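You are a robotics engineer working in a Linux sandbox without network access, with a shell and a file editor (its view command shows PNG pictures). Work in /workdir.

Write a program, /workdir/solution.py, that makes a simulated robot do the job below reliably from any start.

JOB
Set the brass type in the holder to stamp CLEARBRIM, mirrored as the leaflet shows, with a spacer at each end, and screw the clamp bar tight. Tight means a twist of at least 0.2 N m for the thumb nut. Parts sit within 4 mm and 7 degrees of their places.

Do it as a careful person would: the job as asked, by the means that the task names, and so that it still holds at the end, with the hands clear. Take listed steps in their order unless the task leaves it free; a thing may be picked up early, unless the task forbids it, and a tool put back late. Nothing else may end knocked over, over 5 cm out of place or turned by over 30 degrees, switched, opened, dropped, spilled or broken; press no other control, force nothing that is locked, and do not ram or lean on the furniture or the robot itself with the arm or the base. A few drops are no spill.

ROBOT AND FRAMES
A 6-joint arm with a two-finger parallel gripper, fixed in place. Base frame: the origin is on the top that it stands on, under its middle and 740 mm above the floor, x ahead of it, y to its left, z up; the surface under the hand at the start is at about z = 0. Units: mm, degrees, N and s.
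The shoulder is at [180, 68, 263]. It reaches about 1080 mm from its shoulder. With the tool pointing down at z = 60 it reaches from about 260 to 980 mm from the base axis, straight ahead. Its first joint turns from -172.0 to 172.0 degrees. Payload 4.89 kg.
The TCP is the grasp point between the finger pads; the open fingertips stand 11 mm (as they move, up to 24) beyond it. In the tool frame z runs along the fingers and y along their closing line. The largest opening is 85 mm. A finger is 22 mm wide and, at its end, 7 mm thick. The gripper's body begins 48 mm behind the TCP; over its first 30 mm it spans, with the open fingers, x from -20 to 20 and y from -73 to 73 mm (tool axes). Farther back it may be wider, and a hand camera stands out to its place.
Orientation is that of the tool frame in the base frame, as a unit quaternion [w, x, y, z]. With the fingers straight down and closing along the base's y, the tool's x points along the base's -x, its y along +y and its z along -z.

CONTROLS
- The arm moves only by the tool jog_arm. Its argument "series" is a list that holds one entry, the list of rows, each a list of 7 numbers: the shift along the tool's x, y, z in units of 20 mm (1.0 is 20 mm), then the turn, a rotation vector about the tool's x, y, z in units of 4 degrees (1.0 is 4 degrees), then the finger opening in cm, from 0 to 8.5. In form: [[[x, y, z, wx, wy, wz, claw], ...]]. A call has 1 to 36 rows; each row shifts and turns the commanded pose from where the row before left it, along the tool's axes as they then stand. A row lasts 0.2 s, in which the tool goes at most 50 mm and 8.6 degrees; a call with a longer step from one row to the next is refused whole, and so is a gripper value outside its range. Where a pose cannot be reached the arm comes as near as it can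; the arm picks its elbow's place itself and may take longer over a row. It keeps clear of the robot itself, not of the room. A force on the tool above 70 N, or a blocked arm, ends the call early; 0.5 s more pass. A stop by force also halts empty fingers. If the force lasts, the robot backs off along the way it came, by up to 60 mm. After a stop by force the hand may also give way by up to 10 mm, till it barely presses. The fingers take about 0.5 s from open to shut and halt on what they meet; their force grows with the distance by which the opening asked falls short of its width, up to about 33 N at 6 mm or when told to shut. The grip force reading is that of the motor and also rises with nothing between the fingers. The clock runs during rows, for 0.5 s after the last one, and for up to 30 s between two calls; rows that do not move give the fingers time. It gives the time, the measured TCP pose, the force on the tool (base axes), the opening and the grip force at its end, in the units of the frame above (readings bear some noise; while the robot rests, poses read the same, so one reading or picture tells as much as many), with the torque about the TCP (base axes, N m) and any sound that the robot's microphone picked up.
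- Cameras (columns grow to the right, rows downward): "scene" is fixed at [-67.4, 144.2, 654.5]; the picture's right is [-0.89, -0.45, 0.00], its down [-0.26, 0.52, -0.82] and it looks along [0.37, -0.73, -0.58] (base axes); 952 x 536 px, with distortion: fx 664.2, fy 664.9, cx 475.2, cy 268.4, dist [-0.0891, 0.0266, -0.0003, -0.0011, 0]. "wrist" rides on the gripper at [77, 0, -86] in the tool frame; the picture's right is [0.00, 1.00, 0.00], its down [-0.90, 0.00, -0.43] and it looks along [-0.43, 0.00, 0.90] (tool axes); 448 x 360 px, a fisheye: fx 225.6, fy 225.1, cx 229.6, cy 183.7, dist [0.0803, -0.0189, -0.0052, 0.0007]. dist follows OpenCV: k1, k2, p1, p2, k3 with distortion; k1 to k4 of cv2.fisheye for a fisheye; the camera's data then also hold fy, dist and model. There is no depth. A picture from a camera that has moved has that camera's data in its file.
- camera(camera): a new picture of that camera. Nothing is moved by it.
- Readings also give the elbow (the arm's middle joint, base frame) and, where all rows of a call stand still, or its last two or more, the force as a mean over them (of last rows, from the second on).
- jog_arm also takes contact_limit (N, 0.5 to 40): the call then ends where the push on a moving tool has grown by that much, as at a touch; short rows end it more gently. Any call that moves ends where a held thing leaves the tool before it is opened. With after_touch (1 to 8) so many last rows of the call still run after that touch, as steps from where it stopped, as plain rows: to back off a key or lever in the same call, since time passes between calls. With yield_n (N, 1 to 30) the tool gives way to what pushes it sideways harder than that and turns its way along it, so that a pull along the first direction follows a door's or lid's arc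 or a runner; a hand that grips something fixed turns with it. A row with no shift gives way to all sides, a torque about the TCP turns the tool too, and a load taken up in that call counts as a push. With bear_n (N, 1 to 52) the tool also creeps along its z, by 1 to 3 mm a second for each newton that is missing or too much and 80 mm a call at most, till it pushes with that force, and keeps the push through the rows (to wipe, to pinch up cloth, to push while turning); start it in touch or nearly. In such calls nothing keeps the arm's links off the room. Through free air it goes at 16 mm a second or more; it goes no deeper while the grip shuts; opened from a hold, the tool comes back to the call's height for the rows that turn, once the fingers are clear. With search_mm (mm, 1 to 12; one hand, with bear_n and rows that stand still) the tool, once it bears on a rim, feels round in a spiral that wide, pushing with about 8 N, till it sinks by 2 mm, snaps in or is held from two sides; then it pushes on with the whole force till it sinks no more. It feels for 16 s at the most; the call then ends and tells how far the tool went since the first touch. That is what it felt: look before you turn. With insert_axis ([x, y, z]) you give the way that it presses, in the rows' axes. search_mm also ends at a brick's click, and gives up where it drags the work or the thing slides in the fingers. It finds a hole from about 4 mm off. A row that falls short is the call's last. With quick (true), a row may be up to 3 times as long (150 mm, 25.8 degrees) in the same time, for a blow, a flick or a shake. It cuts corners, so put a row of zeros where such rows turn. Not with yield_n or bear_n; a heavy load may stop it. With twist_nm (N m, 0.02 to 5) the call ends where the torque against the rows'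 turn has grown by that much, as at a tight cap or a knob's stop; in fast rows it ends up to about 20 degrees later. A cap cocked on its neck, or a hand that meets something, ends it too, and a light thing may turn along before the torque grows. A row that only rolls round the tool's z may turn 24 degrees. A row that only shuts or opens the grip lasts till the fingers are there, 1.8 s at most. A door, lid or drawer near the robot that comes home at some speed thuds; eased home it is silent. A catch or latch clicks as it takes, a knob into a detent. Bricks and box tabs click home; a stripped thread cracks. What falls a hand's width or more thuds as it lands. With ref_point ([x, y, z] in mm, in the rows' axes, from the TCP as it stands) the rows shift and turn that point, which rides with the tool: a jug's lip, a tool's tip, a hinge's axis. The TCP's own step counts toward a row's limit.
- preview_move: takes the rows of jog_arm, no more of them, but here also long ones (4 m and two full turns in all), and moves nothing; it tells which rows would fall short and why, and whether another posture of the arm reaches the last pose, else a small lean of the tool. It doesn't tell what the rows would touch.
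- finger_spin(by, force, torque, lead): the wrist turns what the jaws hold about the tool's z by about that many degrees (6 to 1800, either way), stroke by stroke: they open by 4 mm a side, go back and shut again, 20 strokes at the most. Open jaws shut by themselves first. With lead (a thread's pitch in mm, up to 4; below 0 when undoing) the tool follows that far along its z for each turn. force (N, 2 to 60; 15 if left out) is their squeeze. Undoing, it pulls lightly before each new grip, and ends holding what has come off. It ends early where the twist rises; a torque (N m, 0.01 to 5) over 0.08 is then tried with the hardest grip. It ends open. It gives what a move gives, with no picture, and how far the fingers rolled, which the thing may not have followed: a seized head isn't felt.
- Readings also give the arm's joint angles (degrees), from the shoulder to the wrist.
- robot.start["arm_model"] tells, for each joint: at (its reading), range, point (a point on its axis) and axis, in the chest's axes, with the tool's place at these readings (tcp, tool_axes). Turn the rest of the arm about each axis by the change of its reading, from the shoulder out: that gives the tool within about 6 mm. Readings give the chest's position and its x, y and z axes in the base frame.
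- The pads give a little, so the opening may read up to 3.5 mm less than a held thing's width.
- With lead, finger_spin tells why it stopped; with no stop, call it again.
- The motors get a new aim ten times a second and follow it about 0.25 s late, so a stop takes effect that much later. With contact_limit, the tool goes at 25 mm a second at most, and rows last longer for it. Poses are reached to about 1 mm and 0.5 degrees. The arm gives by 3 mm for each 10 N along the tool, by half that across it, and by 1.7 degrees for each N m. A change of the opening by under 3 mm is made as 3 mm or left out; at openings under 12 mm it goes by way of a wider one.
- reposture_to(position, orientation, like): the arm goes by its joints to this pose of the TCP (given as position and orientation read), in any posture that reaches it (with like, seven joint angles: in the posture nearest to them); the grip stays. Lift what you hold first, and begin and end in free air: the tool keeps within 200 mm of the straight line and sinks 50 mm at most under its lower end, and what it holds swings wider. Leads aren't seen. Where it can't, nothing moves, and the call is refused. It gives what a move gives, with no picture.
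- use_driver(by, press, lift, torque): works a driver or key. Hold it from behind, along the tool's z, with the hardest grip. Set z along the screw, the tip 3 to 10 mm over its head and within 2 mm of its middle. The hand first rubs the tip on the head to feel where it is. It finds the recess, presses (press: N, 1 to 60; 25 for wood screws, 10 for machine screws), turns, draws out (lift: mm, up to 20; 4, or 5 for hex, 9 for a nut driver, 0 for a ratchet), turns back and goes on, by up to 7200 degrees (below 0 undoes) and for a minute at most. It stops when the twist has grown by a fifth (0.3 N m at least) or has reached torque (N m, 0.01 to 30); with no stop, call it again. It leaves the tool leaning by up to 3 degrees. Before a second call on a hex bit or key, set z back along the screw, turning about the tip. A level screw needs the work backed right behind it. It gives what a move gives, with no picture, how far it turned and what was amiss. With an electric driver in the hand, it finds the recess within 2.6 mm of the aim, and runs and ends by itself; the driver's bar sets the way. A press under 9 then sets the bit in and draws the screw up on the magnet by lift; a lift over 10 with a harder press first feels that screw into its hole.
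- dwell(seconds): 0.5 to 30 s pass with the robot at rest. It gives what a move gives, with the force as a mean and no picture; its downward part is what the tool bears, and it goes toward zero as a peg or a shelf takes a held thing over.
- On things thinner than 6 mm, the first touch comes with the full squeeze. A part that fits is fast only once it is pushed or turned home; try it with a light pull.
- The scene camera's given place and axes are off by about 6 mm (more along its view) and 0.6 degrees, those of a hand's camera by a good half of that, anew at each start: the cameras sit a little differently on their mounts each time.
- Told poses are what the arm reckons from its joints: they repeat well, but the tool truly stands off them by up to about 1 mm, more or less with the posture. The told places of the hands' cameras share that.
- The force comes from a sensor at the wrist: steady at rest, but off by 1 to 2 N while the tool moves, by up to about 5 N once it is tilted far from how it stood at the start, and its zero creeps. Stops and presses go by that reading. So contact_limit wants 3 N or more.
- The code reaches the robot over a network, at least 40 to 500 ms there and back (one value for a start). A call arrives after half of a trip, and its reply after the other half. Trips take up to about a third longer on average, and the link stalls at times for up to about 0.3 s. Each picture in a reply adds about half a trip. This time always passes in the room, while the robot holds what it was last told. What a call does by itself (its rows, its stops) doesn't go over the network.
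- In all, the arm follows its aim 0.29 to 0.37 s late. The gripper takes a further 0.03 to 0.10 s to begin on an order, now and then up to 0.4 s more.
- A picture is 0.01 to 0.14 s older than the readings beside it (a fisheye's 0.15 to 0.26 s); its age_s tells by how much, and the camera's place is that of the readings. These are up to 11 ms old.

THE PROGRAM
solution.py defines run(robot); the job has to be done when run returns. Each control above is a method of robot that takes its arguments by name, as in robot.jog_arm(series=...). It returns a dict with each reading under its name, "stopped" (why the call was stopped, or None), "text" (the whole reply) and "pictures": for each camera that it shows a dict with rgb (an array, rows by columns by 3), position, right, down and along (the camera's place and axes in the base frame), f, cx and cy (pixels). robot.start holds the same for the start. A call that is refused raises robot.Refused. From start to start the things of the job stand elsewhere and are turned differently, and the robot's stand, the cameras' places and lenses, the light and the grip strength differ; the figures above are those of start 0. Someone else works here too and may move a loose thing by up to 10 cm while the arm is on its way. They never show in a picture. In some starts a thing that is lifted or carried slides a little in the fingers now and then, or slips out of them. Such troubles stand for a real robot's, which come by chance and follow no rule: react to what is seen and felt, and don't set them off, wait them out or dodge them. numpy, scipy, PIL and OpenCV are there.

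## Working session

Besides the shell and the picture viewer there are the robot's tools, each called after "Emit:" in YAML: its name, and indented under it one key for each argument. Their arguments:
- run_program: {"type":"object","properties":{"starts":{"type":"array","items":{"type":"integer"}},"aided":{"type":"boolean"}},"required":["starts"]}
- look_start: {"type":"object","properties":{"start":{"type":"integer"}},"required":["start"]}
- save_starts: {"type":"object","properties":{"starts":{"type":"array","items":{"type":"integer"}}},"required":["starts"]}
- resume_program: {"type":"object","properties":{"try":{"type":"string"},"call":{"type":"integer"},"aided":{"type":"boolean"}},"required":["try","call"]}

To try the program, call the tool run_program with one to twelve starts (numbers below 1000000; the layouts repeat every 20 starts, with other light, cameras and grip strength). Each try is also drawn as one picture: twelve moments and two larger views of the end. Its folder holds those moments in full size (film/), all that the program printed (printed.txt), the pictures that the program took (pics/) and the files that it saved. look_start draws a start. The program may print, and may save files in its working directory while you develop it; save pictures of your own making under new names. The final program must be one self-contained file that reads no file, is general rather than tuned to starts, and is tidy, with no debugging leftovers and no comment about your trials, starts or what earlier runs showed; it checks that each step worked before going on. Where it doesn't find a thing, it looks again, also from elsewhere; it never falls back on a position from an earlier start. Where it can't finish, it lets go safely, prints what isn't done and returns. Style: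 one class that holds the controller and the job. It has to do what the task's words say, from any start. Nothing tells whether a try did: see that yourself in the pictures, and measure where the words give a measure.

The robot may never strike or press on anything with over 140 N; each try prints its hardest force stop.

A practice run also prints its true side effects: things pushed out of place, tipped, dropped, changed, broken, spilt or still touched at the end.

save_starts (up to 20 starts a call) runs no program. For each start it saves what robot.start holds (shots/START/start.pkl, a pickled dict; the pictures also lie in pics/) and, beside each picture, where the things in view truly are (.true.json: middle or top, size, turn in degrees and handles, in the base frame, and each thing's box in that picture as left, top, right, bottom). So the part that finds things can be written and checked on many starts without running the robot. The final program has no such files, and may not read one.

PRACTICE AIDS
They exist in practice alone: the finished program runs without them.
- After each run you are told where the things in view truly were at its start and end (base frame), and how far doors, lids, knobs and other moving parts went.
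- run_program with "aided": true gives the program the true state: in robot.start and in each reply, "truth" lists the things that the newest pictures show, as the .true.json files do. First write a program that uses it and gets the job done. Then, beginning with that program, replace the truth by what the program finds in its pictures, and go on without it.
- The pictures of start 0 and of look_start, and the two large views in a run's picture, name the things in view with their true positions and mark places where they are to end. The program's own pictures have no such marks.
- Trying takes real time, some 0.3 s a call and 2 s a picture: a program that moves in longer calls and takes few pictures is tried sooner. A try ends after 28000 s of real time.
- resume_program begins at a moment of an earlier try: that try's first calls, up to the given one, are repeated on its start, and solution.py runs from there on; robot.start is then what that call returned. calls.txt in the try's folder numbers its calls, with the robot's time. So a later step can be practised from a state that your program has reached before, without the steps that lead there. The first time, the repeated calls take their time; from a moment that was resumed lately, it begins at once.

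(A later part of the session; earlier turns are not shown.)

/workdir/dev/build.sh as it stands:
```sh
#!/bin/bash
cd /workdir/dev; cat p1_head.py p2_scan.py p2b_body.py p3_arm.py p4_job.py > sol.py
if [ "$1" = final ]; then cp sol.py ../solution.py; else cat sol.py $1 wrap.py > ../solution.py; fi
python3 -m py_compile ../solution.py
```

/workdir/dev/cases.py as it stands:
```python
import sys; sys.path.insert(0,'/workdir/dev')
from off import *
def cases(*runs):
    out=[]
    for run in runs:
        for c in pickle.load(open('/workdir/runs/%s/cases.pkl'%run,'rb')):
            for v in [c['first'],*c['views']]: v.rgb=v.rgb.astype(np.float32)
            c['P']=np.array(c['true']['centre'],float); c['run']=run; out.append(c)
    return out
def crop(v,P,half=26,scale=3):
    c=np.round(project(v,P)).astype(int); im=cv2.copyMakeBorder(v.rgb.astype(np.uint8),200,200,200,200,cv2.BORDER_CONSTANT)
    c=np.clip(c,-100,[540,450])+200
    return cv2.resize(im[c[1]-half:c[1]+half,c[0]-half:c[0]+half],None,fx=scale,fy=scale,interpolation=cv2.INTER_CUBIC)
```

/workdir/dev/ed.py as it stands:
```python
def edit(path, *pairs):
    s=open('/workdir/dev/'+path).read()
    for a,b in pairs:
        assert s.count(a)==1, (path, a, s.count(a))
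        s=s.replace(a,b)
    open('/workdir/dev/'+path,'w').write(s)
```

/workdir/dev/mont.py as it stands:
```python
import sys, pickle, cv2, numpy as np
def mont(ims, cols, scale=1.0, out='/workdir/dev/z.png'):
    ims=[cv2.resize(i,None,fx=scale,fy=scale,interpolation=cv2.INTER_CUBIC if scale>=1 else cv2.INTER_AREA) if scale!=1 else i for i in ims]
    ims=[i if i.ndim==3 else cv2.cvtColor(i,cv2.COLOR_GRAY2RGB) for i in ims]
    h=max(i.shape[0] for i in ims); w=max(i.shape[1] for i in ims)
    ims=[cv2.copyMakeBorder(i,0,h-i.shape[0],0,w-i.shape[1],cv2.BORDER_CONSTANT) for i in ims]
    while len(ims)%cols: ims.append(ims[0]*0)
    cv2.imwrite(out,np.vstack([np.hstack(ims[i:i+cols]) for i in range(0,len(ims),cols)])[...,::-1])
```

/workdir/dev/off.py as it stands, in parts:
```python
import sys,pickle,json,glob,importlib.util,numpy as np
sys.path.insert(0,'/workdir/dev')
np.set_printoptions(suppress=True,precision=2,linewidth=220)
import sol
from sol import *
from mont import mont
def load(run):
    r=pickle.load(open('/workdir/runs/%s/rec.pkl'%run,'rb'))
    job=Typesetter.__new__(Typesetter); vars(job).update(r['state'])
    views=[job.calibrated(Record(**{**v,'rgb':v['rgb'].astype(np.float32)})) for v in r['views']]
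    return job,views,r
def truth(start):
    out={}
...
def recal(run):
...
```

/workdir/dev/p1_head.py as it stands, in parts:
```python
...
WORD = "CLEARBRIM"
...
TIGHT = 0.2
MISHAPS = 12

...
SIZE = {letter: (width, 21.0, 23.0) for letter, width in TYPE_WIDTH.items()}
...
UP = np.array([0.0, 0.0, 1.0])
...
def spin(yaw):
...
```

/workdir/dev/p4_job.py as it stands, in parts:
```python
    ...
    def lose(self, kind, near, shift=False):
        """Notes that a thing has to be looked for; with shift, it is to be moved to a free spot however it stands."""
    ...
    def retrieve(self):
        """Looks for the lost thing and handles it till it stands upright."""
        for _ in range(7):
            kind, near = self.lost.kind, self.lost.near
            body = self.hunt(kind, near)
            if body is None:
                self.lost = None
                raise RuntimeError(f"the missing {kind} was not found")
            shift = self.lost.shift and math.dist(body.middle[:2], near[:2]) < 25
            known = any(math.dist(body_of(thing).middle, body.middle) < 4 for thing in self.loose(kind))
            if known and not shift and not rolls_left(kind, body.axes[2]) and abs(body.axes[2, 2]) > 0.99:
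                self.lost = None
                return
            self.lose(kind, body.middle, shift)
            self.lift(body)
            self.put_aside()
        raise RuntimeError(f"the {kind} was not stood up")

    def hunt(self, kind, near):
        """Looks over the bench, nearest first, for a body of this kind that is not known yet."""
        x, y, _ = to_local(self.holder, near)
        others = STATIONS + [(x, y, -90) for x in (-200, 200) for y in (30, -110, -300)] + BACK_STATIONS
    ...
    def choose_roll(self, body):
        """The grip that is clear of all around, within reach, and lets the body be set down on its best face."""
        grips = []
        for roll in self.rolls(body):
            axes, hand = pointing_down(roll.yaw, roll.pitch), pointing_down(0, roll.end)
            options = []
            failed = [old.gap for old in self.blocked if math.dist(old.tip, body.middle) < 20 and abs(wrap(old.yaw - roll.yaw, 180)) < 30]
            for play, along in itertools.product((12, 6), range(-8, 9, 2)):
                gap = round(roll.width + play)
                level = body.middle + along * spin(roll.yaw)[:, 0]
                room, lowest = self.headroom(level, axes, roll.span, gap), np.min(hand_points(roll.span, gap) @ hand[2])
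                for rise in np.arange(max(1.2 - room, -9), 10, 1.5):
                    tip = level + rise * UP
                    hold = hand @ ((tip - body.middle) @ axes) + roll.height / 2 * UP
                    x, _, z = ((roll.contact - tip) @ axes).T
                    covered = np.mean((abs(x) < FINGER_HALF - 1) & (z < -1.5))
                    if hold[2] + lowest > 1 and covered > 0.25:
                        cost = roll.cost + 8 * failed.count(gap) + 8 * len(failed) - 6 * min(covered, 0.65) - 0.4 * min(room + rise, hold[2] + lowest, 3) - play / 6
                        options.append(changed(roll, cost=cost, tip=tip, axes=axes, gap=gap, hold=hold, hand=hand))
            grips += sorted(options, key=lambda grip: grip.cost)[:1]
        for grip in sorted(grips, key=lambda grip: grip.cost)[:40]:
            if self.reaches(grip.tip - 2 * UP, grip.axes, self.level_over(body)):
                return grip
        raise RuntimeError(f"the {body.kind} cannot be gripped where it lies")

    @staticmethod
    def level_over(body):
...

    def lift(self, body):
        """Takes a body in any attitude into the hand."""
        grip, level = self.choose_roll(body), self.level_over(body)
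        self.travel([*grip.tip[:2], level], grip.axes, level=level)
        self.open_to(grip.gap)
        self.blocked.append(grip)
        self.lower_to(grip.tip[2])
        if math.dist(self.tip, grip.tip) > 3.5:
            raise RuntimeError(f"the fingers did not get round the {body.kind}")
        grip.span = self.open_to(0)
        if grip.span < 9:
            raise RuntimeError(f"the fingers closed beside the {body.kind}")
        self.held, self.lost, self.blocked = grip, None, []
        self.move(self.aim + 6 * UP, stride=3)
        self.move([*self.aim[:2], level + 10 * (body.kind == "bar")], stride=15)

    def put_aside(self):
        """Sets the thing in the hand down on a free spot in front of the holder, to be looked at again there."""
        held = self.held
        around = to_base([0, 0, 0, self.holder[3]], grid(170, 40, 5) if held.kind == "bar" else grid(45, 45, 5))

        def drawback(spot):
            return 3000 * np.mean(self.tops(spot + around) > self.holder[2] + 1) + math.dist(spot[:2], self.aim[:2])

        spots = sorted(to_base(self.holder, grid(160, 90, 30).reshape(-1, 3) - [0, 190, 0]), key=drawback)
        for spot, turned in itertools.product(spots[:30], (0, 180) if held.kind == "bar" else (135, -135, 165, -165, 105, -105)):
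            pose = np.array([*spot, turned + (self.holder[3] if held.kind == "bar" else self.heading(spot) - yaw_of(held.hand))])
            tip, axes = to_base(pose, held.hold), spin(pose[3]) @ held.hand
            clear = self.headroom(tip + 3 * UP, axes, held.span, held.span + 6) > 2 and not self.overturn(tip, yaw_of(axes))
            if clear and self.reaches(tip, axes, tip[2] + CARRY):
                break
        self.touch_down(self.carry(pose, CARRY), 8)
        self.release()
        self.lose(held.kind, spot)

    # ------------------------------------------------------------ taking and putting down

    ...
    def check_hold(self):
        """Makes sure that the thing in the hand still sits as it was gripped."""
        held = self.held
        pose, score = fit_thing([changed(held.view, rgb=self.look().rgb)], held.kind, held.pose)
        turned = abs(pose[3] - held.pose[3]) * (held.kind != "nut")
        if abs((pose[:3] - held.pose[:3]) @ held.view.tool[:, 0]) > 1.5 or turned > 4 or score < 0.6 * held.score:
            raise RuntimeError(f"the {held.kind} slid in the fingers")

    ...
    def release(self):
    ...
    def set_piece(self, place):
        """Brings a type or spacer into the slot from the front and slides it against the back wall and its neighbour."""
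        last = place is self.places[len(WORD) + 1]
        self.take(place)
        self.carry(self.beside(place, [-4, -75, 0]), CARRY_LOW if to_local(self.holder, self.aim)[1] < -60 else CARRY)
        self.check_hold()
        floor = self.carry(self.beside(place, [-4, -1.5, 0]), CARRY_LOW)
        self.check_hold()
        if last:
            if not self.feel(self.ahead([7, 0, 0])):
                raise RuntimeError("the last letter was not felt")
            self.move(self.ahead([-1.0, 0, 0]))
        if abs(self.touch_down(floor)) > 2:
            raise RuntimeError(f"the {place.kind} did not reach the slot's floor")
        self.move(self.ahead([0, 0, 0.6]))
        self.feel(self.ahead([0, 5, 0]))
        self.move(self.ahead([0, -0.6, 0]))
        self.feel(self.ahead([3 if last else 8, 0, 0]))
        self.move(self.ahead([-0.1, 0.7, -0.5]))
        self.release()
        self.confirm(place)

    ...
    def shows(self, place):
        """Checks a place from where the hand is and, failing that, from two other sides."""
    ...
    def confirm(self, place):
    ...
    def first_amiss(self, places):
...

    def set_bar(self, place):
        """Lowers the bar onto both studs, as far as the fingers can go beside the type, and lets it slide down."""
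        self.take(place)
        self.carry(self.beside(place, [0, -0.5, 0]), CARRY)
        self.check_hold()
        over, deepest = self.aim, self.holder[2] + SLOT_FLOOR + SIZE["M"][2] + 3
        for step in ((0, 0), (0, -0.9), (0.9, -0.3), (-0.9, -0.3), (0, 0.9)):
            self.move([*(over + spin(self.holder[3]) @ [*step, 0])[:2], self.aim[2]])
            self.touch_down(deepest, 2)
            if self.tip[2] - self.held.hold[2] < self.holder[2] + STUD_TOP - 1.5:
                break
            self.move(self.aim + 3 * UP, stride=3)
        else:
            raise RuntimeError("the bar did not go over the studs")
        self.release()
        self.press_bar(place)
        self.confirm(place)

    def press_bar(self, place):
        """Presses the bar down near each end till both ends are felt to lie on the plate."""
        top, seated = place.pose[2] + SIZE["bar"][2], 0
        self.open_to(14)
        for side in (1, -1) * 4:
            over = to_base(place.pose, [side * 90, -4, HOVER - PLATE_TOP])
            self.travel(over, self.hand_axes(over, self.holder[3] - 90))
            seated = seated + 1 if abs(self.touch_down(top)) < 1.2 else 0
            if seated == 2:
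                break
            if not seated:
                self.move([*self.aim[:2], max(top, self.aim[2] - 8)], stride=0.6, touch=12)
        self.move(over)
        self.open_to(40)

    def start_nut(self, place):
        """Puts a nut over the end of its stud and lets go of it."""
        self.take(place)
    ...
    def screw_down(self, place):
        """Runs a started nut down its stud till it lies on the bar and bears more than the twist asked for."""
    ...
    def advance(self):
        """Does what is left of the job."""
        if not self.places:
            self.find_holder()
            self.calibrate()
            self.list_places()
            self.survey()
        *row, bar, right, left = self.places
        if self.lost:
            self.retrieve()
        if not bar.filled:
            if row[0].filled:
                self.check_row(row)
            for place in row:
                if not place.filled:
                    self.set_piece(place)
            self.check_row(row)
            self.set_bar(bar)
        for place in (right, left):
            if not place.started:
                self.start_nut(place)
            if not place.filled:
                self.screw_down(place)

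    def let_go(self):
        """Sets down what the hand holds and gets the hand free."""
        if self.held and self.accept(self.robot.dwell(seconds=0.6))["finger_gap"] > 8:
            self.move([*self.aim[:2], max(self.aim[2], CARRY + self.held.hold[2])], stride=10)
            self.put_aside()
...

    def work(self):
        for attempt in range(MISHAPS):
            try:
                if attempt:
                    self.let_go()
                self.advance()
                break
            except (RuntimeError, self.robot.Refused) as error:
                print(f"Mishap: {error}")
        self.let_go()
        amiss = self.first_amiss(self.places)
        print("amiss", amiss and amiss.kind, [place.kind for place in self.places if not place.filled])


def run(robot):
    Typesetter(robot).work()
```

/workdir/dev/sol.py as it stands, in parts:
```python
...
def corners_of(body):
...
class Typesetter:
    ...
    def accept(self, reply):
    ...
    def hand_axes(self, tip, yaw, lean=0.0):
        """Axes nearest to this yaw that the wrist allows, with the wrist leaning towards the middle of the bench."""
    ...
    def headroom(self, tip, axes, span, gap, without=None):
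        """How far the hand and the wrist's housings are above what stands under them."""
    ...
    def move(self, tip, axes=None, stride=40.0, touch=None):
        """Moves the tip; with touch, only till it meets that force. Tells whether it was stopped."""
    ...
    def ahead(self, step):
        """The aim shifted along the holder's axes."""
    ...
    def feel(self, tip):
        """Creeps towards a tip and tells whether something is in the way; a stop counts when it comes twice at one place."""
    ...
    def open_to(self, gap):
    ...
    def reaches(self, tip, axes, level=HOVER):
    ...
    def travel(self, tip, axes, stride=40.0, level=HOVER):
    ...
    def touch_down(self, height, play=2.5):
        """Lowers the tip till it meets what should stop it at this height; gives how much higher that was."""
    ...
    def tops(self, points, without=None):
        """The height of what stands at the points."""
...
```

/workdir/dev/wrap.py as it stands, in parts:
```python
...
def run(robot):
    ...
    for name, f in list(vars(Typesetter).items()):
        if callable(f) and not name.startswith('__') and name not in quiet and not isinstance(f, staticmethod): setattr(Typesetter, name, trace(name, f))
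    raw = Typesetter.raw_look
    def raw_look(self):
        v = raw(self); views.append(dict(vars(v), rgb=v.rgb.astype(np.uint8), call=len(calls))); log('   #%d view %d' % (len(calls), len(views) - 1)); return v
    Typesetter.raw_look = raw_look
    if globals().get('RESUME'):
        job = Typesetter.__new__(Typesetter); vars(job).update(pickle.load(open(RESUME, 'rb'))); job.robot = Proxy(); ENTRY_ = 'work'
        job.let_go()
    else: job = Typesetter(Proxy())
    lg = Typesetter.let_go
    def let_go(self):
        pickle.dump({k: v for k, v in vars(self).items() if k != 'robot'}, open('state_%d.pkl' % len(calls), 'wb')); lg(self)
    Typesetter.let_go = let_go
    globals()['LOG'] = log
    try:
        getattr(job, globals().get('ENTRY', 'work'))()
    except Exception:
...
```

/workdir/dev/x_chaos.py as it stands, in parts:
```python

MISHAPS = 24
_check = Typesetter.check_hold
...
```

View /workdir/dev/z.png

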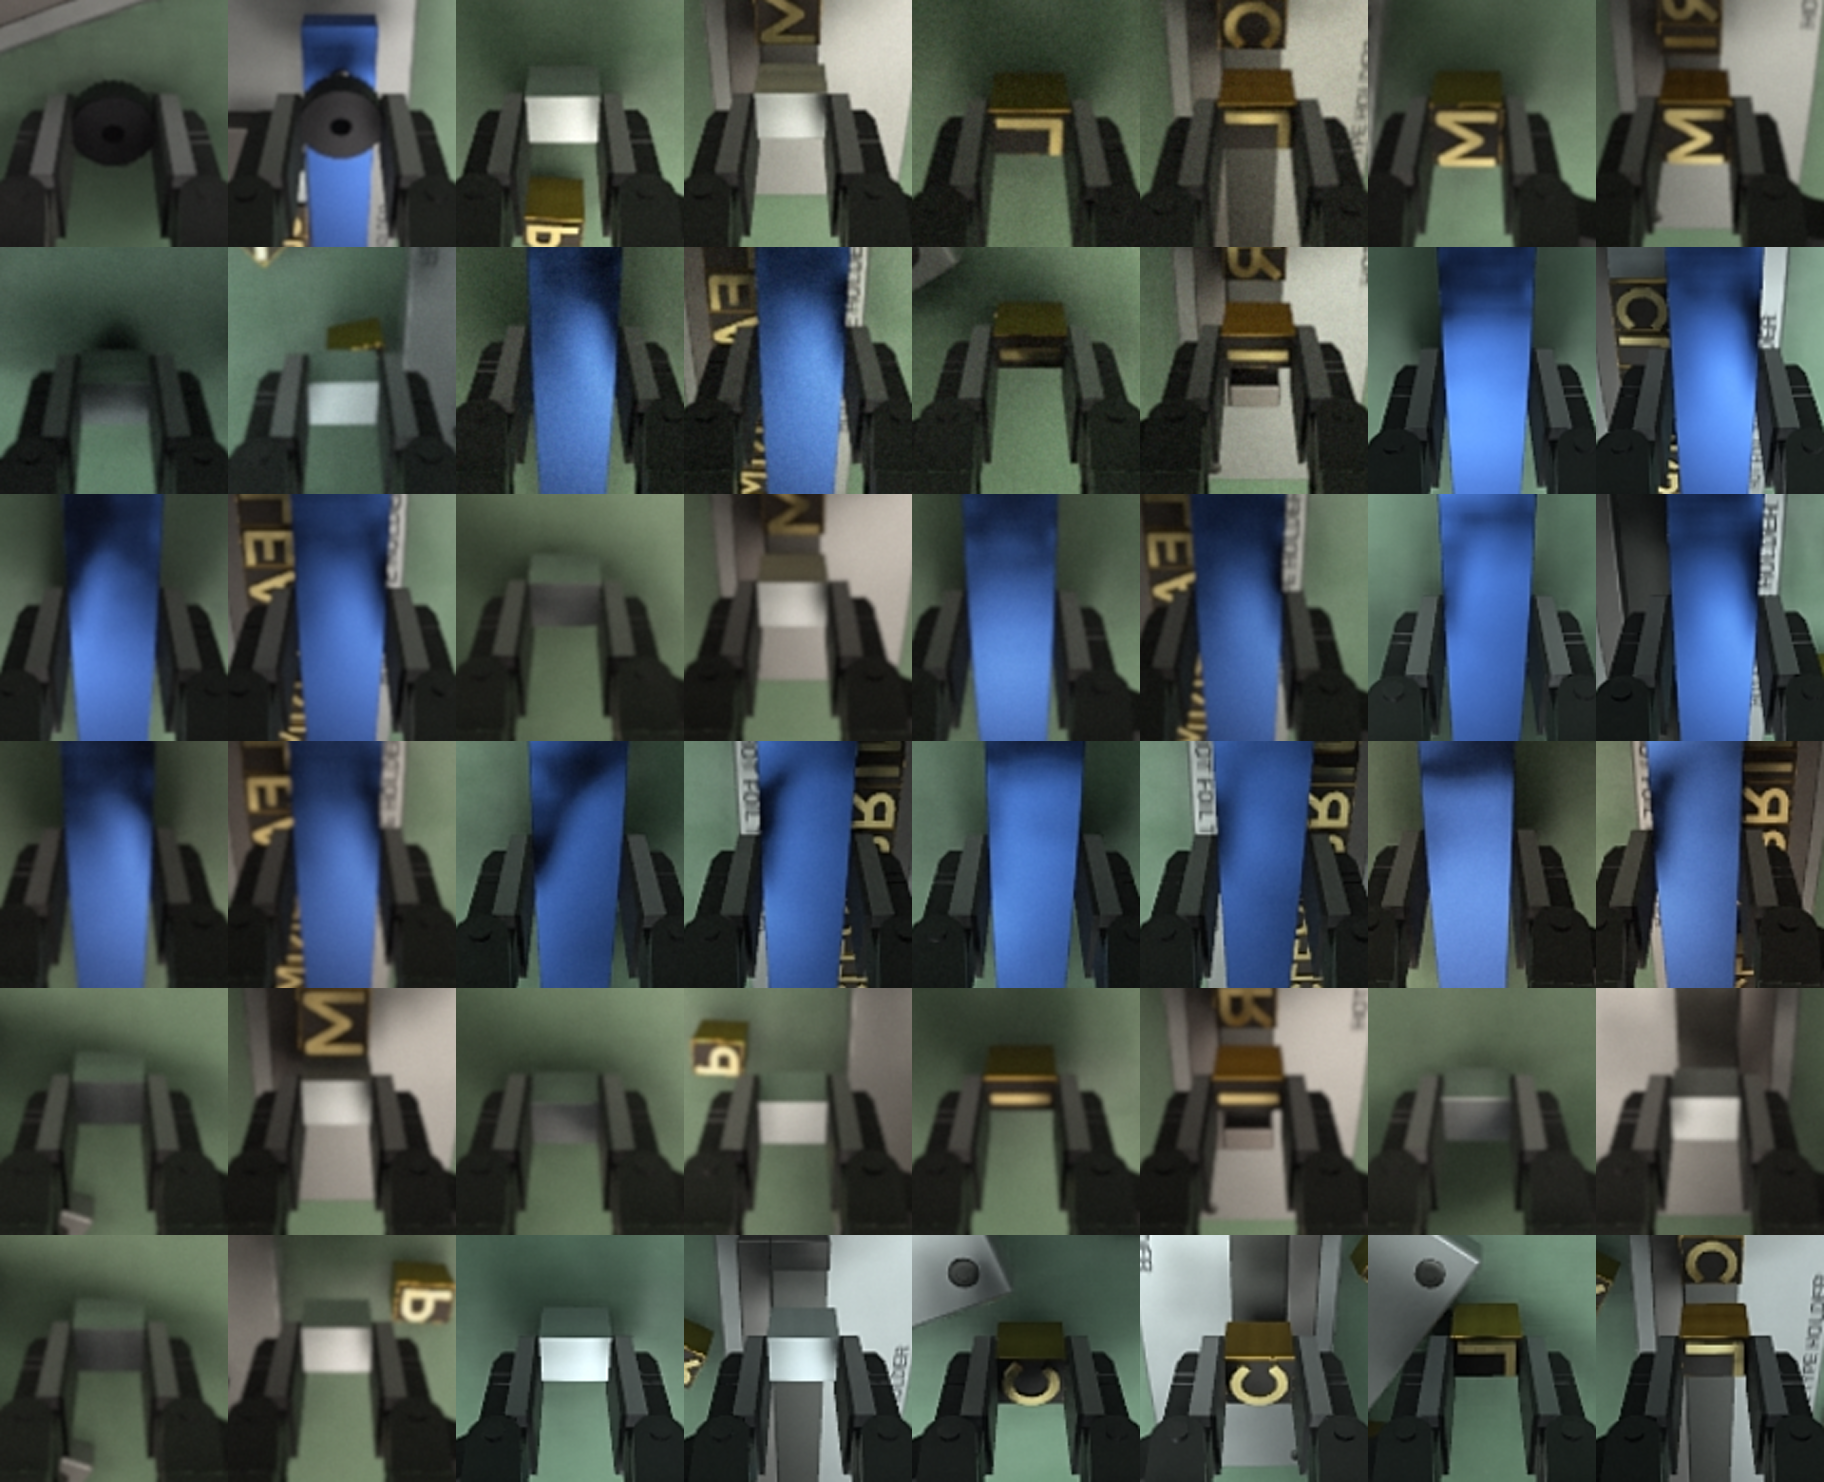

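```bash
cd /workdir; sed -n 2135,2222p runs/025_start9/log.txt | cut -c1-200; sed -n 130,193p runs/025_start12/log.txt | grep -v '^   #'| cut -c1-200;  sed -n 363,433p runs/025_start12/log.txt | grep -v '^   #'| cut -c1-200
```

```text
   #1174 jog_arm t=1708 [407.8, 36.7, 79.4] F [-0.6, 0.3, 0.9] Tz 0.03 gap 32.8  
> lose [bar [435.54  32.88   0.6  172.36]] {'shift': True}
< lose None 
   #1175 jog_arm{'contact_limit': 5} t=1712 [407.8, 36.7, 31.3] F [-0.8, 0.7, 1.2] Tz 0.02 gap 32.8  
   #1176 jog_arm t=1713 [407.8, 36.8, 31.7] F [-0.4, 0.4, 0.9] Tz 0.02 gap 26.0  
   #1177 view 247
   #1178 jog_arm t=1714 [407.3, 36.9, 36.4] F [-0.2, 0.8, -1.6] Tz 0.02 gap 26.0  
< grasp None [28.52 -0.    6.96]
< take None 
> carry [[ 550.2  -165.15   14.6   180.04] 46.00] 
   #1179 jog_arm t=1716 [407.2, 37.0, 89.5] F [-0.5, 0.0, -1.8] Tz 0.01 gap 26.0  
   #1180 jog_arm t=1719 [521.2, -165.3, 88.9] F [-0.7, 0.8, -1.6] Tz 0.02 gap 26.0  
< carry 21.56 
> check_hold [] 
   #1181 jog_arm t=1720 [521.4, -165.8, 102.9] F [-0.4, 0.5, -2.1] Tz 0.01 gap 26.0  
   #1182 jog_arm t=1721 [531.9, -121.6, 103.4] F [-0.7, 0.2, -1.7] Tz 0.02 gap 26.0  
   #1183 jog_arm t=1722 [531.9, -121.8, 103.4] F [-0.9, 0.1, 0.6] Tz 0.02 gap 45.6  
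   #1184 jog_arm t=1724 [531.8, -121.8, 103.2] F [-0.9, 0.3, 0.6] Tz 0.02 gap 0.0  
   #1185 jog_arm t=1725 [531.8, -121.8, 103.3] F [-1.0, 0.2, 0.5] Tz 0.02 gap 0.0  
!! Mishap: the bar slipped in the fingers
> let_go [] 
   #1186 dwell{'seconds': 0.6} t=1726 [531.8, -121.8, 103.3] F [-0.8, 0.3, 0.6] Tz 0.03 gap 0.0  
> lose [bar [ 531.7  -121.75   79.3 ]] 
< lose None 
   #1187 jog_arm t=1727 [531.8, -121.8, 103.2] F [-0.9, 0.4, 0.5] Tz 0.02 gap 24.9  
   #1188 jog_arm t=1728 [531.8, -121.8, 103.2] F [-0.8, 0.2, 0.6] Tz 0.02 gap 24.9  
< let_go None 
> advance [] 
> retrieve [] 
> hunt [bar [ 531.7  -121.75   79.3 ]] 
   #1189 jog_arm t=1729 [531.8, -121.8, 103.2] F [-0.9, 0.4, 0.7] Tz 0.02 gap 40.0  
   #1190 preview every row is in reach
   #1191 jog_arm t=1731 [532.0, -122.2, 304.0] F [-0.8, 0.6, 0.9] Tz 0.02 gap 40.0  
   #1192 jog_arm t=1734 [531.7, -169.4, 304.1] F [-0.6, 0.6, 1.2] Tz 0.02 gap 40.0  
   #1193 view 248
> candidates [V bar] 
< candidates [[ 559.13 -120.65    6.6 ]] 
> examine_bar [[ 559.13 -120.65    6.6 ]] 
   #1194 preview every row is in reach
   #1195 jog_arm t=1736 [559.4, -147.7, 173.7] F [-0.7, 0.2, 0.9] Tz 0.03 gap 40.0  
   #1196 view 249
< examine_bar <bar [ 559.44 -124.35    6.6 ] up [0. 0. 1.]> 
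< hunt <bar [ 559.44 -124.35    6.6 ] up [0. 0. 1.]> 
< retrieve None 
> check_row [[<spacer [ 463.52 -190.31   18.4   180.04]> <C [ 480.52 -190.3    18.4   180.04]> <L [ 497.02 -190.29   18.4   180.04]> <E [ 512.52 -190.27   18.4   180.04]> <A [ 530.52 -190.26   18.4   
> first_amiss [[<spacer [ 463.52 -190.31   18.4   180.04]> <C [ 480.52 -190.3    18.4   180.04]> <L [ 497.02 -190.29   18.4   180.04]> <E [ 512.52 -190.27   18.4   180.04]> <A [ 530.52 -190.26   18.4 
   #1197 preview every row is in reach
   #1198 jog_arm t=1739 [550.2, -211.7, 123.8] F [-0.6, 0.7, 1.0] Tz 0.02 gap 40.0  
   #1199 jog_arm t=1740 [550.5, -247.9, 125.1] F [-0.7, 0.7, 0.8] Tz 0.02 gap 40.0  
   #1200 view 250
< first_amiss None 
< check_row None 
> check_row [[<spacer [ 463.52 -190.31   18.4   180.04]> <C [ 480.52 -190.3    18.4   180.04]> <L [ 497.02 -190.29   18.4   180.04]> <E [ 512.52 -190.27   18.4   180.04]> <A [ 530.52 -190.26   18.4   
> first_amiss [[<spacer [ 463.52 -190.31   18.4   180.04]> <C [ 480.52 -190.3    18.4   180.04]> <L [ 497.02 -190.29   18.4   180.04]> <E [ 512.52 -190.27   18.4   180.04]> <A [ 530.52 -190.26   18.4 
   #1201 preview every row is in reach
   #1202 jog_arm t=1741 [550.2, -248.2, 124.0] F [-0.8, 0.6, 1.0] Tz 0.01 gap 40.0  
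   #1203 view 251
< first_amiss None 
< check_row None 
> set_bar [<bar [ 550.21 -165.65   14.6   180.04]>] 
> take [<bar [ 550.21 -165.65   14.6   180.04]>] 
> find [bar [ 550.21 -165.65   14.6   180.04]] 
< find <bar [ 559.44 -124.35    0.6     0.09]> 
> choose_grip [<bar [ 559.44 -124.35    0.6     0.09]> [ 550.21 -165.65   14.6   180.04]] 
< choose_grip None 
> lose [bar [ 559.44 -124.35    0.6     0.09]] {'shift': True}
< lose None 
> retrieve [] 
> hunt [bar [ 559.44 -124.35    0.6 ]] 
   #1204 jog_arm t=1742 [550.3, -248.1, 124.1] F [-0.7, 0.7, 0.9] Tz 0.02 gap 40.0  
   #1205 preview every row is in reach
   #1206 jog_arm t=1744 [549.7, -246.6, 304.9] F [-0.6, 0.3, 0.8] Tz 0.01 gap 40.0  
   #1207 jog_arm t=1746 [559.6, -170.8, 304.3] F [-0.9, 0.4, 0.9] Tz 0.02 gap 40.0  
   #1208 view 252
> candidates [V bar] 
< candidates [[ 559.13 -120.65    6.6 ]] 
> examine_bar [[ 559.13 -120.65    6.6 ]] 
   #1209 preview every row is in reach
   #1210 jog_arm t=1748 [559.3, -147.6, 174.3] F [-0.8, 0.4, 1.3] Tz 0.02 gap 40.0  
   #1211 view 253
< examine_bar <bar [ 559.08 -124.28    6.6 ] up [0. 0. 1.]> 
< hunt <bar [ 559.08 -124.28    6.6 ] up [0. 0. 1.]> 
> lose [bar [ 559.08 -124.28    6.6 ] True] 
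< lose None 
> lift [<bar [ 559.08 -124.28    6.6 ] up [0. 0. 1.]>] 
> choose_roll [<bar [ 559.08 -124.28    6.6 ] up [0. 0. 1.]>] 
!! Mishap: the bar cannot be gripped where it lies
> let_go [] 
< carry 30.55 
> check_hold [] 
!! Mishap: the spacer slipped in the fingers
> let_go [] 
> lose [spacer [ 459.33 -270.92   58.42]] 
< lose None 
< let_go None 
> advance [] 
> retrieve [] 
> hunt [spacer [ 459.33 -270.92   58.42]] 
> candidates [V spacer] 
< candidates [[ 849.78 -410.59    9.3 ] [ 444.82 -263.56   36.3 ] [ 444.95 -262.59   37.3 ]] 
> examine [spacer [ 444.95 -262.59   37.3 ]] 
> views_round [[ 444.95 -262.59   37.3 ] 66] 
< views_round [V V V V V V V V] 
< examine <spacer [ 444.79 -264.34   20.77] up [-1.  0.  0.]> 
< hunt <spacer [ 444.79 -264.34   20.77] up [-1.  0.  0.]> 
> lose [spacer [ 444.79 -264.34   20.77] False] 
< lose None 
> lift [<spacer [ 444.79 -264.34   20.77] up [-1.  0.  0.]>] 
> choose_roll [<spacer [ 444.79 -264.34   20.77] up [-1.  0.  0.]>] 
!! Mishap: the spacer cannot be gripped where it lies
> let_go [] 
!! Mishap: the missing spacer was not found
> let_go [] 
< let_go None 
> advance [] 
> set_piece [<spacer [ 462.12 -290.79   17.6   179.84]>] 
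> take [<spacer [ 462.12 -290.79   17.6   179.84]>] 
> find [spacer [ 462.12 -290.79   17.6   179.84]] 
< find <spacer [ 463.42 -298.66   17.6   269.55] 0.78> 
> choose_grip [<spacer [ 463.42 -298.66   17.6   269.55] 0.78> [ 462.12 -290.79   17.6   179.84]] 
< choose_grip <spacer [ 463.42 -298.66   17.6   269.55] 180 [ 463.46 -294.66   29.1 ] 6.99> 
> look_at [<spacer [ 463.42 -298.66   17.6   269.55] 0.78>] 
< look_at None 
> find [spacer [ 463.42 -298.66   17.6   269.55]] 
< find <spacer [ 436.8  -267.36   26.8   176.65] 0.78> 
> choose_grip [<spacer [ 436.8  -267.36   26.8   176.65] 0.78> [ 462.12 -290.79   17.6   179.84]] 
< choose_grip None 
> lose [spacer [ 436.8  -267.36   26.8   176.65]] {'shift': True}
< lose None 
> retrieve [] 
> hunt [spacer [ 436.8  -267.36   26.8 ]] 
> candidates [V spacer] 
< candidates [[ 848.86 -411.19    9.3 ] [ 443.16 -263.33   36.3 ] [ 443.17 -262.27   37.3 ]] 
> examine [spacer [ 443.16 -263.33   36.3 ]] 
> views_round [[ 443.16 -263.33   36.3 ] 66] 
< views_round [V V V V V V V V] 
< examine <spacer [ 444.32 -264.35   20.99] up [-1.  0.  0.]> 
< hunt <spacer [ 444.32 -264.35   20.99] up [-1.  0.  0.]> 
> lose [spacer [ 444.32 -264.35   20.99] True] 
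< lose None 
> lift [<spacer [ 444.32 -264.35   20.99] up [-1.  0.  0.]>] 
> choose_roll [<spacer [ 444.32 -264.35   20.99] up [-1.  0.  0.]>] 
!! Mishap: the spacer cannot be gripped where it lies
> let_go [] 
```

```bash
cd /workdir/dev; cat t14.py; python3 - <<'E'
from off import *
ims=[]
job,views,r=load('025_start9'); ims+=[views[-3].rgb.astype(np.uint8)]
job,views,r=load('025_start11'); ims+=[views[-3].rgb.astype(np.uint8)]
job,views,r=load('025_start12'); ims+=[views[i].rgb.astype(np.uint8) for i in (-3,-5,-7,-9)]
mont(ims,3,1.4)
E
```

```text
import sys; sys.path.insert(0,'/workdir/dev')
from cases import *
import re
def exams(run):
    """(kind, middle, view numbers, verdict) of each examination in a run's log"""
    out=[];cur=None
    for l in open('/workdir/runs/%s/log.txt'%run):
        m=re.match(r'> examine \[(\w+) \[(.*?)\]',l)
        if m: cur=dict(kind=m.group(1),middle=np.array(m.group(2).split(),float),views=[])
        m=re.match(r'   #\d+ view (\d+)',l)
        if m and cur: cur['views'].append(int(m.group(1)))
        if l.startswith('< examine ') and cur: cur['verdict']=l[10:].strip(); out.append(cur); cur=None
    return out
if __name__=='__main__':
    run=sys.argv[1]; job,views,r=load(run); E=exams(run); ims=[]
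    for i in eval(sys.argv[2]):
        e=E[i]; print(i,e['verdict'])
        row=[crop(views[k],e['middle']*[1,1,0]+[0,0,11]) for k in e['views']]
        ims+=row+[np.zeros((156,156,3),np.uint8)]*(8-len(row))
    mont(ims,8)
```

View /workdir/dev/z.png

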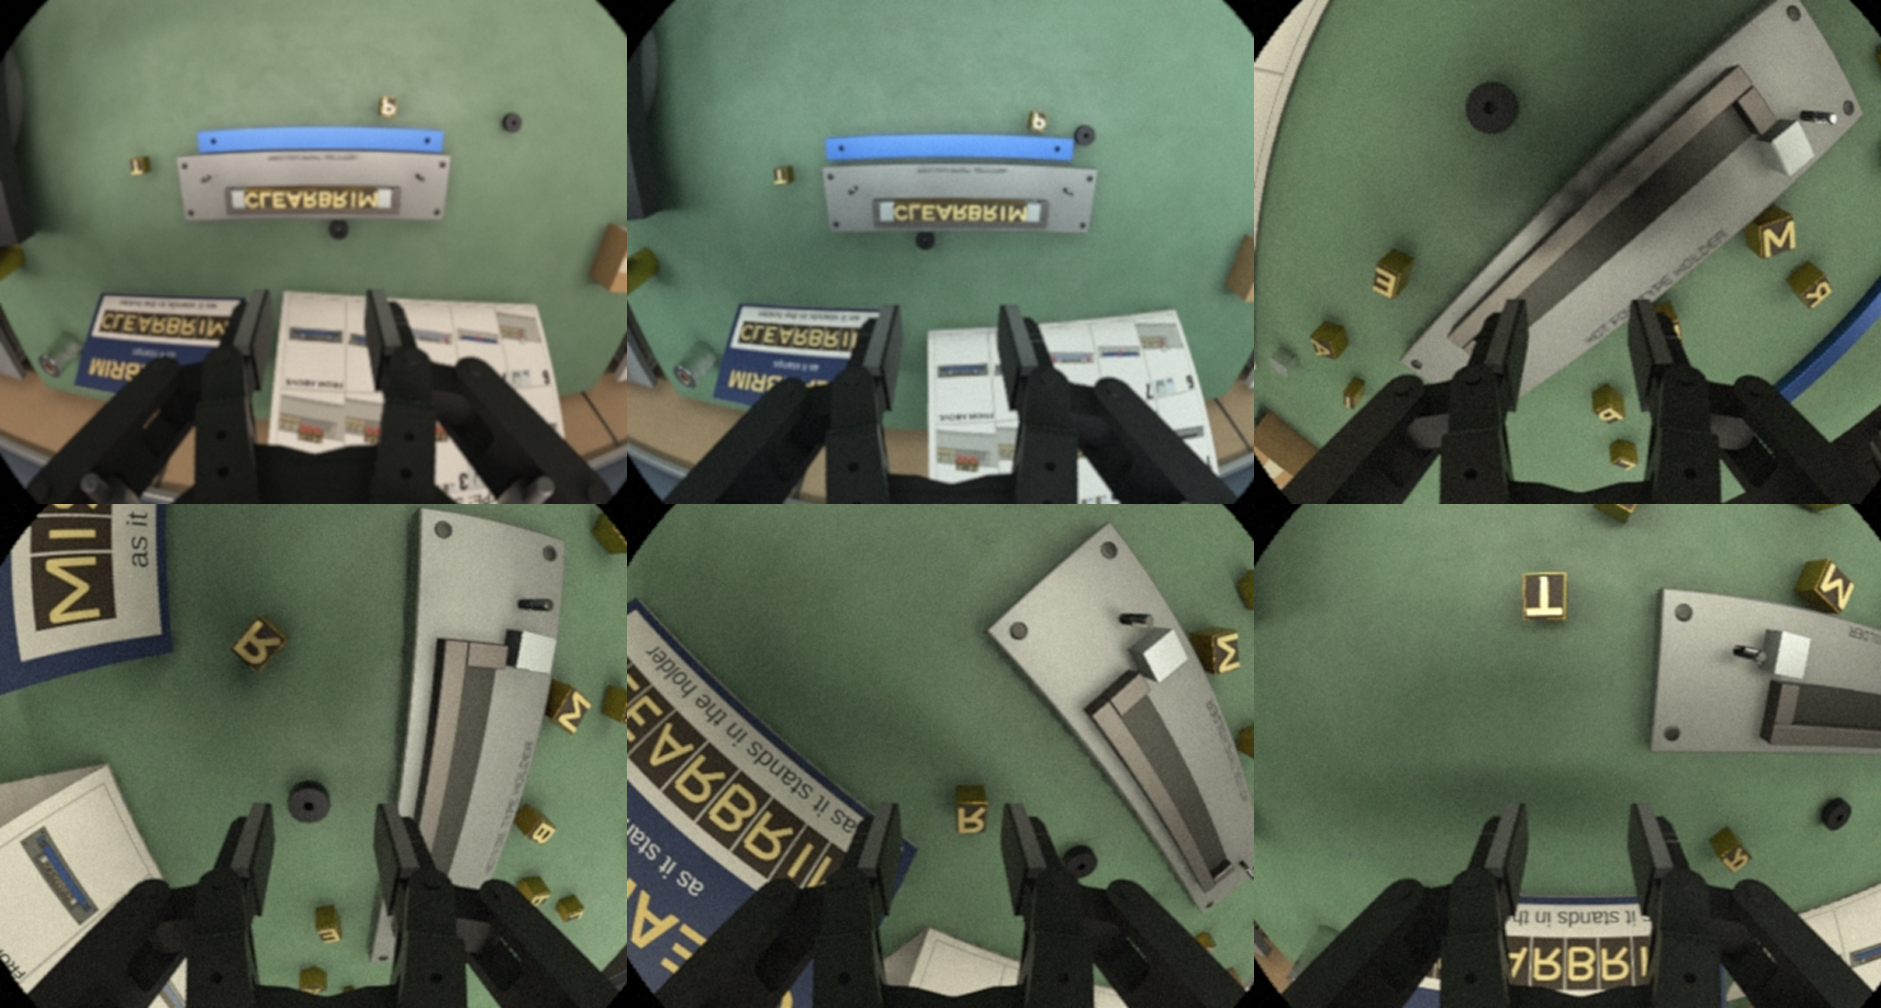

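```bash
cd /workdir/dev; mkdir -p bak2; cp p*.py wrap.py bak2/; cat > e1.py <<'E'
from ed import edit
edit('p1_head.py',("MISHAPS = 12","MISHAPS = 24"))
edit('p4_job.py',
("""            self.lose(kind, body.middle, shift)
            self.lift(body)
            self.put_aside()
""","""            self.lose(kind, body.middle, shift)
            grip = self.choose_roll(body) if len(self.blocked) < 3 else None
            if grip is None:
                self.drag(body)
            else:
                self.lift(body, grip)
                self.put_aside()
"""),
("""                return grip
        raise RuntimeError(f"the {body.kind} cannot be gripped where it lies")
""","""                return grip
        return None
"""),
("""    def lift(self, body):
        \"\"\"Takes a body in any attitude into the hand.\"\"\"
        grip, level = self.choose_roll(body), self.level_over(body)
""","""    def drag(self, body):
        \"\"\"Presses the shut fingers on a body and draws it a little way, to where there is more room round it.\"\"\"
        heights, level = corners_of(body)[:, 2], self.level_over(body)

        def crowding(step, margin):
            sides = [np.linspace(-half, half, int(half / 2) + 2) for half in np.divide(SIZE[body.kind], 2) + margin]
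            points = body.middle + step + np.array(list(itertools.product(*sides))) @ body.axes.T
            return np.mean(self.tops(points) > heights.min() + 2)

        steps = [18 * spin(yaw)[:, 0] for yaw in range(0, 360, 15)]
        step = min(steps, key=lambda step: 3 * crowding(step / 3, 0) + 3 * crowding(step, 0) + crowding(step, 12))
        top = np.array([*body.middle[:2], heights.max()]) + step / 6
        hands = [self.hand_axes(top, yaw) for yaw in range(0, 360, 20)]
        hands.sort(key=lambda axes: -min(self.headroom(top + part * step, axes, 0, 0) for part in (0, 0.5, 1)))
        axes = next((axes for axes in hands if self.reaches(top, axes, level)), None)
        if axes is None:
            raise RuntimeError(f"the {body.kind} is out of reach")
        self.travel([*top[:2], level], axes, level=level)
        self.open_to(0)
        if self.touch_down(top[2], top[2] - body.middle[2]) < 4:
            self.move(self.aim - 2 * UP, stride=1)
            self.move(self.aim + step, stride=2, touch=20)
        self.move([*self.aim[:2], level], stride=10)
        self.blocked = []

    def lift(self, body, grip):
        \"\"\"Takes a body in any attitude into the hand.\"\"\"
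        level = self.level_over(body)
"""),
("""        \"\"\"Makes sure that the thing in the hand still sits as it was gripped.\"\"\"
""","""        \"\"\"Makes sure that the thing in the hand still sits as it was gripped; what goes on a stud has less play.\"\"\"
"""),
("""        turned = abs(pose[3] - held.pose[3]) * (held.kind != "nut")
        if abs((pose[:3] - held.pose[:3]) @ held.view.tool[:, 0]) > 1.5 or turned > 4 or score < 0.6 * held.score:
""","""        play = 1.3 if held.kind in ("bar", "nut") else 3.0
        if abs((pose[:3] - held.pose[:3]) @ held.view.tool[:, 0]) > play or score < 0.4 * held.score:
"""),
("self.feel(self.ahead([7, 0, 0]))","self.feel(self.ahead([8.5, 0, 0]))"),
("self.feel(self.ahead([3 if last else 8, 0, 0]))","self.feel(self.ahead([3 if last else 8.5, 0, 0]))"),
("    def set_bar(self, place):","    def start_bar(self, place):"),
("""        self.release()
        self.press_bar(place)
        self.confirm(place)
""","""        self.release()
        place.started = True
"""),
("""        self.move(over)
        self.open_to(40)

    def start_nut""","""        self.move(over)
        self.open_to(40)
        self.confirm(place)

    def start_nut"""),
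("""        if self.lost:
            self.retrieve()
        if not bar.filled:
""","""        if self.lost and self.lost.kind == "bar" and row[-1].filled and self.shows(bar):
            self.lost, bar.started = None, True
        if self.lost:
            self.retrieve()
        if not bar.started:
"""),
("""            self.set_bar(bar)
""","""            self.start_bar(bar)
        if not bar.filled:
            self.press_bar(bar)
"""),
("""                self.screw_down(place)

""","""                self.screw_down(place)
        amiss = self.first_amiss(self.places)
        if amiss:
            amiss.filled = False

"""),
)
s=open('p4_job.py').read()
i=s.index("    def work(self):"); j=s.index("def run(robot)")
s=s[:i]+'''    def succeeds(self, step):
        try:
            step()
        except (RuntimeError, ValueError, self.robot.Refused) as error:
            print(f"Mishap: {error}")
            return False
        return True

    def work(self):
        """Does the job; after a mishap, frees the hand and goes on from how things stand."""
        for _ in range(MISHAPS):
            if self.succeeds(self.let_go) and self.succeeds(self.advance):
                break
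        else:
            self.succeeds(self.let_go)
        undone = [place.kind for place in self.places if not place.filled] if self.places else ["every part"]
        print(f"Not done, not in its place or not tight: {', '.join(undone)}." if undone else f"{WORD} is set and clamped.")


'''+s[j:]
open('p4_job.py','w').write(s)
edit('wrap.py',("        job.let_go()\n","        job.accept(robot.start)\n"))
E
python3 e1.py; cat > x_r.py <<'E'
RESUME='/workdir/runs/025_start12/state_122.pkl'
MAXCALLS=260
E
./build.sh x_r.py; sed -n '120,124p' ../runs/025_start12/calls.txt
```

```text
120 162.5 s preview_move
121 164.3 s jog_arm
122 164.4 s camera
123 193.0 s jog_arm
124 193.8 s jog_arm
```

Emit:
resume_program:
  try: "025_start12"
  call: 122

```text
start 12: the program ran to its end; ended at 626 s after 261 calls; force stops 0; side effects: none; picture: runs/026_start12/film.png
truly, at the start (base frame, mm): end spacer middle [850.0, -411.0, 10.0], turned -162.0 degrees; letter c type middle [360.0, -192.0, 12.0], turned 152.0 degrees; letter l type middle [678.0, -117.0, 12.0], turned -171.0 degrees; letter e type middle [656.0, -363.0, 12.0], turned 107.0 degrees; letter a type middle [759.0, -377.0, 12.0], turned 35.0 degrees; letter r type middle [470.0, -165.0, 12.0], turned 90.0 degrees; letter b type middle [562.0, -217.0, 12.0], turned 154.0 degrees; letter r type middle [448.0, -398.0, 12.0], turned -134.0 degrees; letter i type middle [805.0, -335.0, 12.0], turned 109.0 degrees; letter m type middle [475.0, -223.0, 12.0], turned 155.0 degrees; end spacer middle [319.0, -391.0, 10.0], turned -158.0 degrees; clamp bar middle [461.0, -75.0, 6.0], turned 11.0 degrees; thumb nut middle [540.0, -376.0, 7.0], turned 141.0 degrees; thumb nut middle [896.0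, -249.0, 7.0], turned -78.0 degrees; proof card middle [320.0, -509.0, 72.0], turned -180.0 degrees; letter t type middle [325.0, -245.0, 12.0], turned -180.0 degrees
truly, at the end (base frame, mm): end spacer middle [850.0, -411.0, 10.0], turned -162.0 degrees; letter c type middle [360.0, -192.0, 12.0], turned 152.0 degrees; letter l type middle [678.0, -117.0, 12.0], turned -171.0 degrees; letter a type middle [759.0, -377.0, 12.0], turned 35.0 degrees; letter r type middle [470.0, -165.0, 12.0], turned 90.0 degrees; letter b type middle [562.0, -217.0, 12.0], turned 154.0 degrees; letter r type middle [448.0, -398.0, 12.0], turned -134.0 degrees; letter i type middle [805.0, -335.0, 12.0], turned 109.0 degrees; letter m type middle [475.0, -223.0, 12.0], turned 155.0 degrees; end spacer middle [550.0, -149.0, 10.0], turned 103.0 degrees; clamp bar middle [461.0, -75.0, 6.0], turned 11.0 degrees; thumb nut middle [540.0, -376.0, 7.0], turned 141.0 degrees; thumb nut middle [896.0, -249.0, 7.0], turned -78.0 degrees; letter p type middle [637.0, -185.0, 12.0], turned 176.0 degrees; leaflet middle [739.0, -573.0, 133.0], turned -172.0 degrees; sample lids carton middle [1110.0, -375.0, 30.0], turned 175.0 degrees
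Mishap: the missing spacer was not found
    if len(calls) > globals().get('MAXCALLS', 1500): raise TimeoutError('call budget')
                                                     ^^^^^^^^^^^^^^^^^^^^^^^^^^^^^^^^^
TimeoutError: call budget
```

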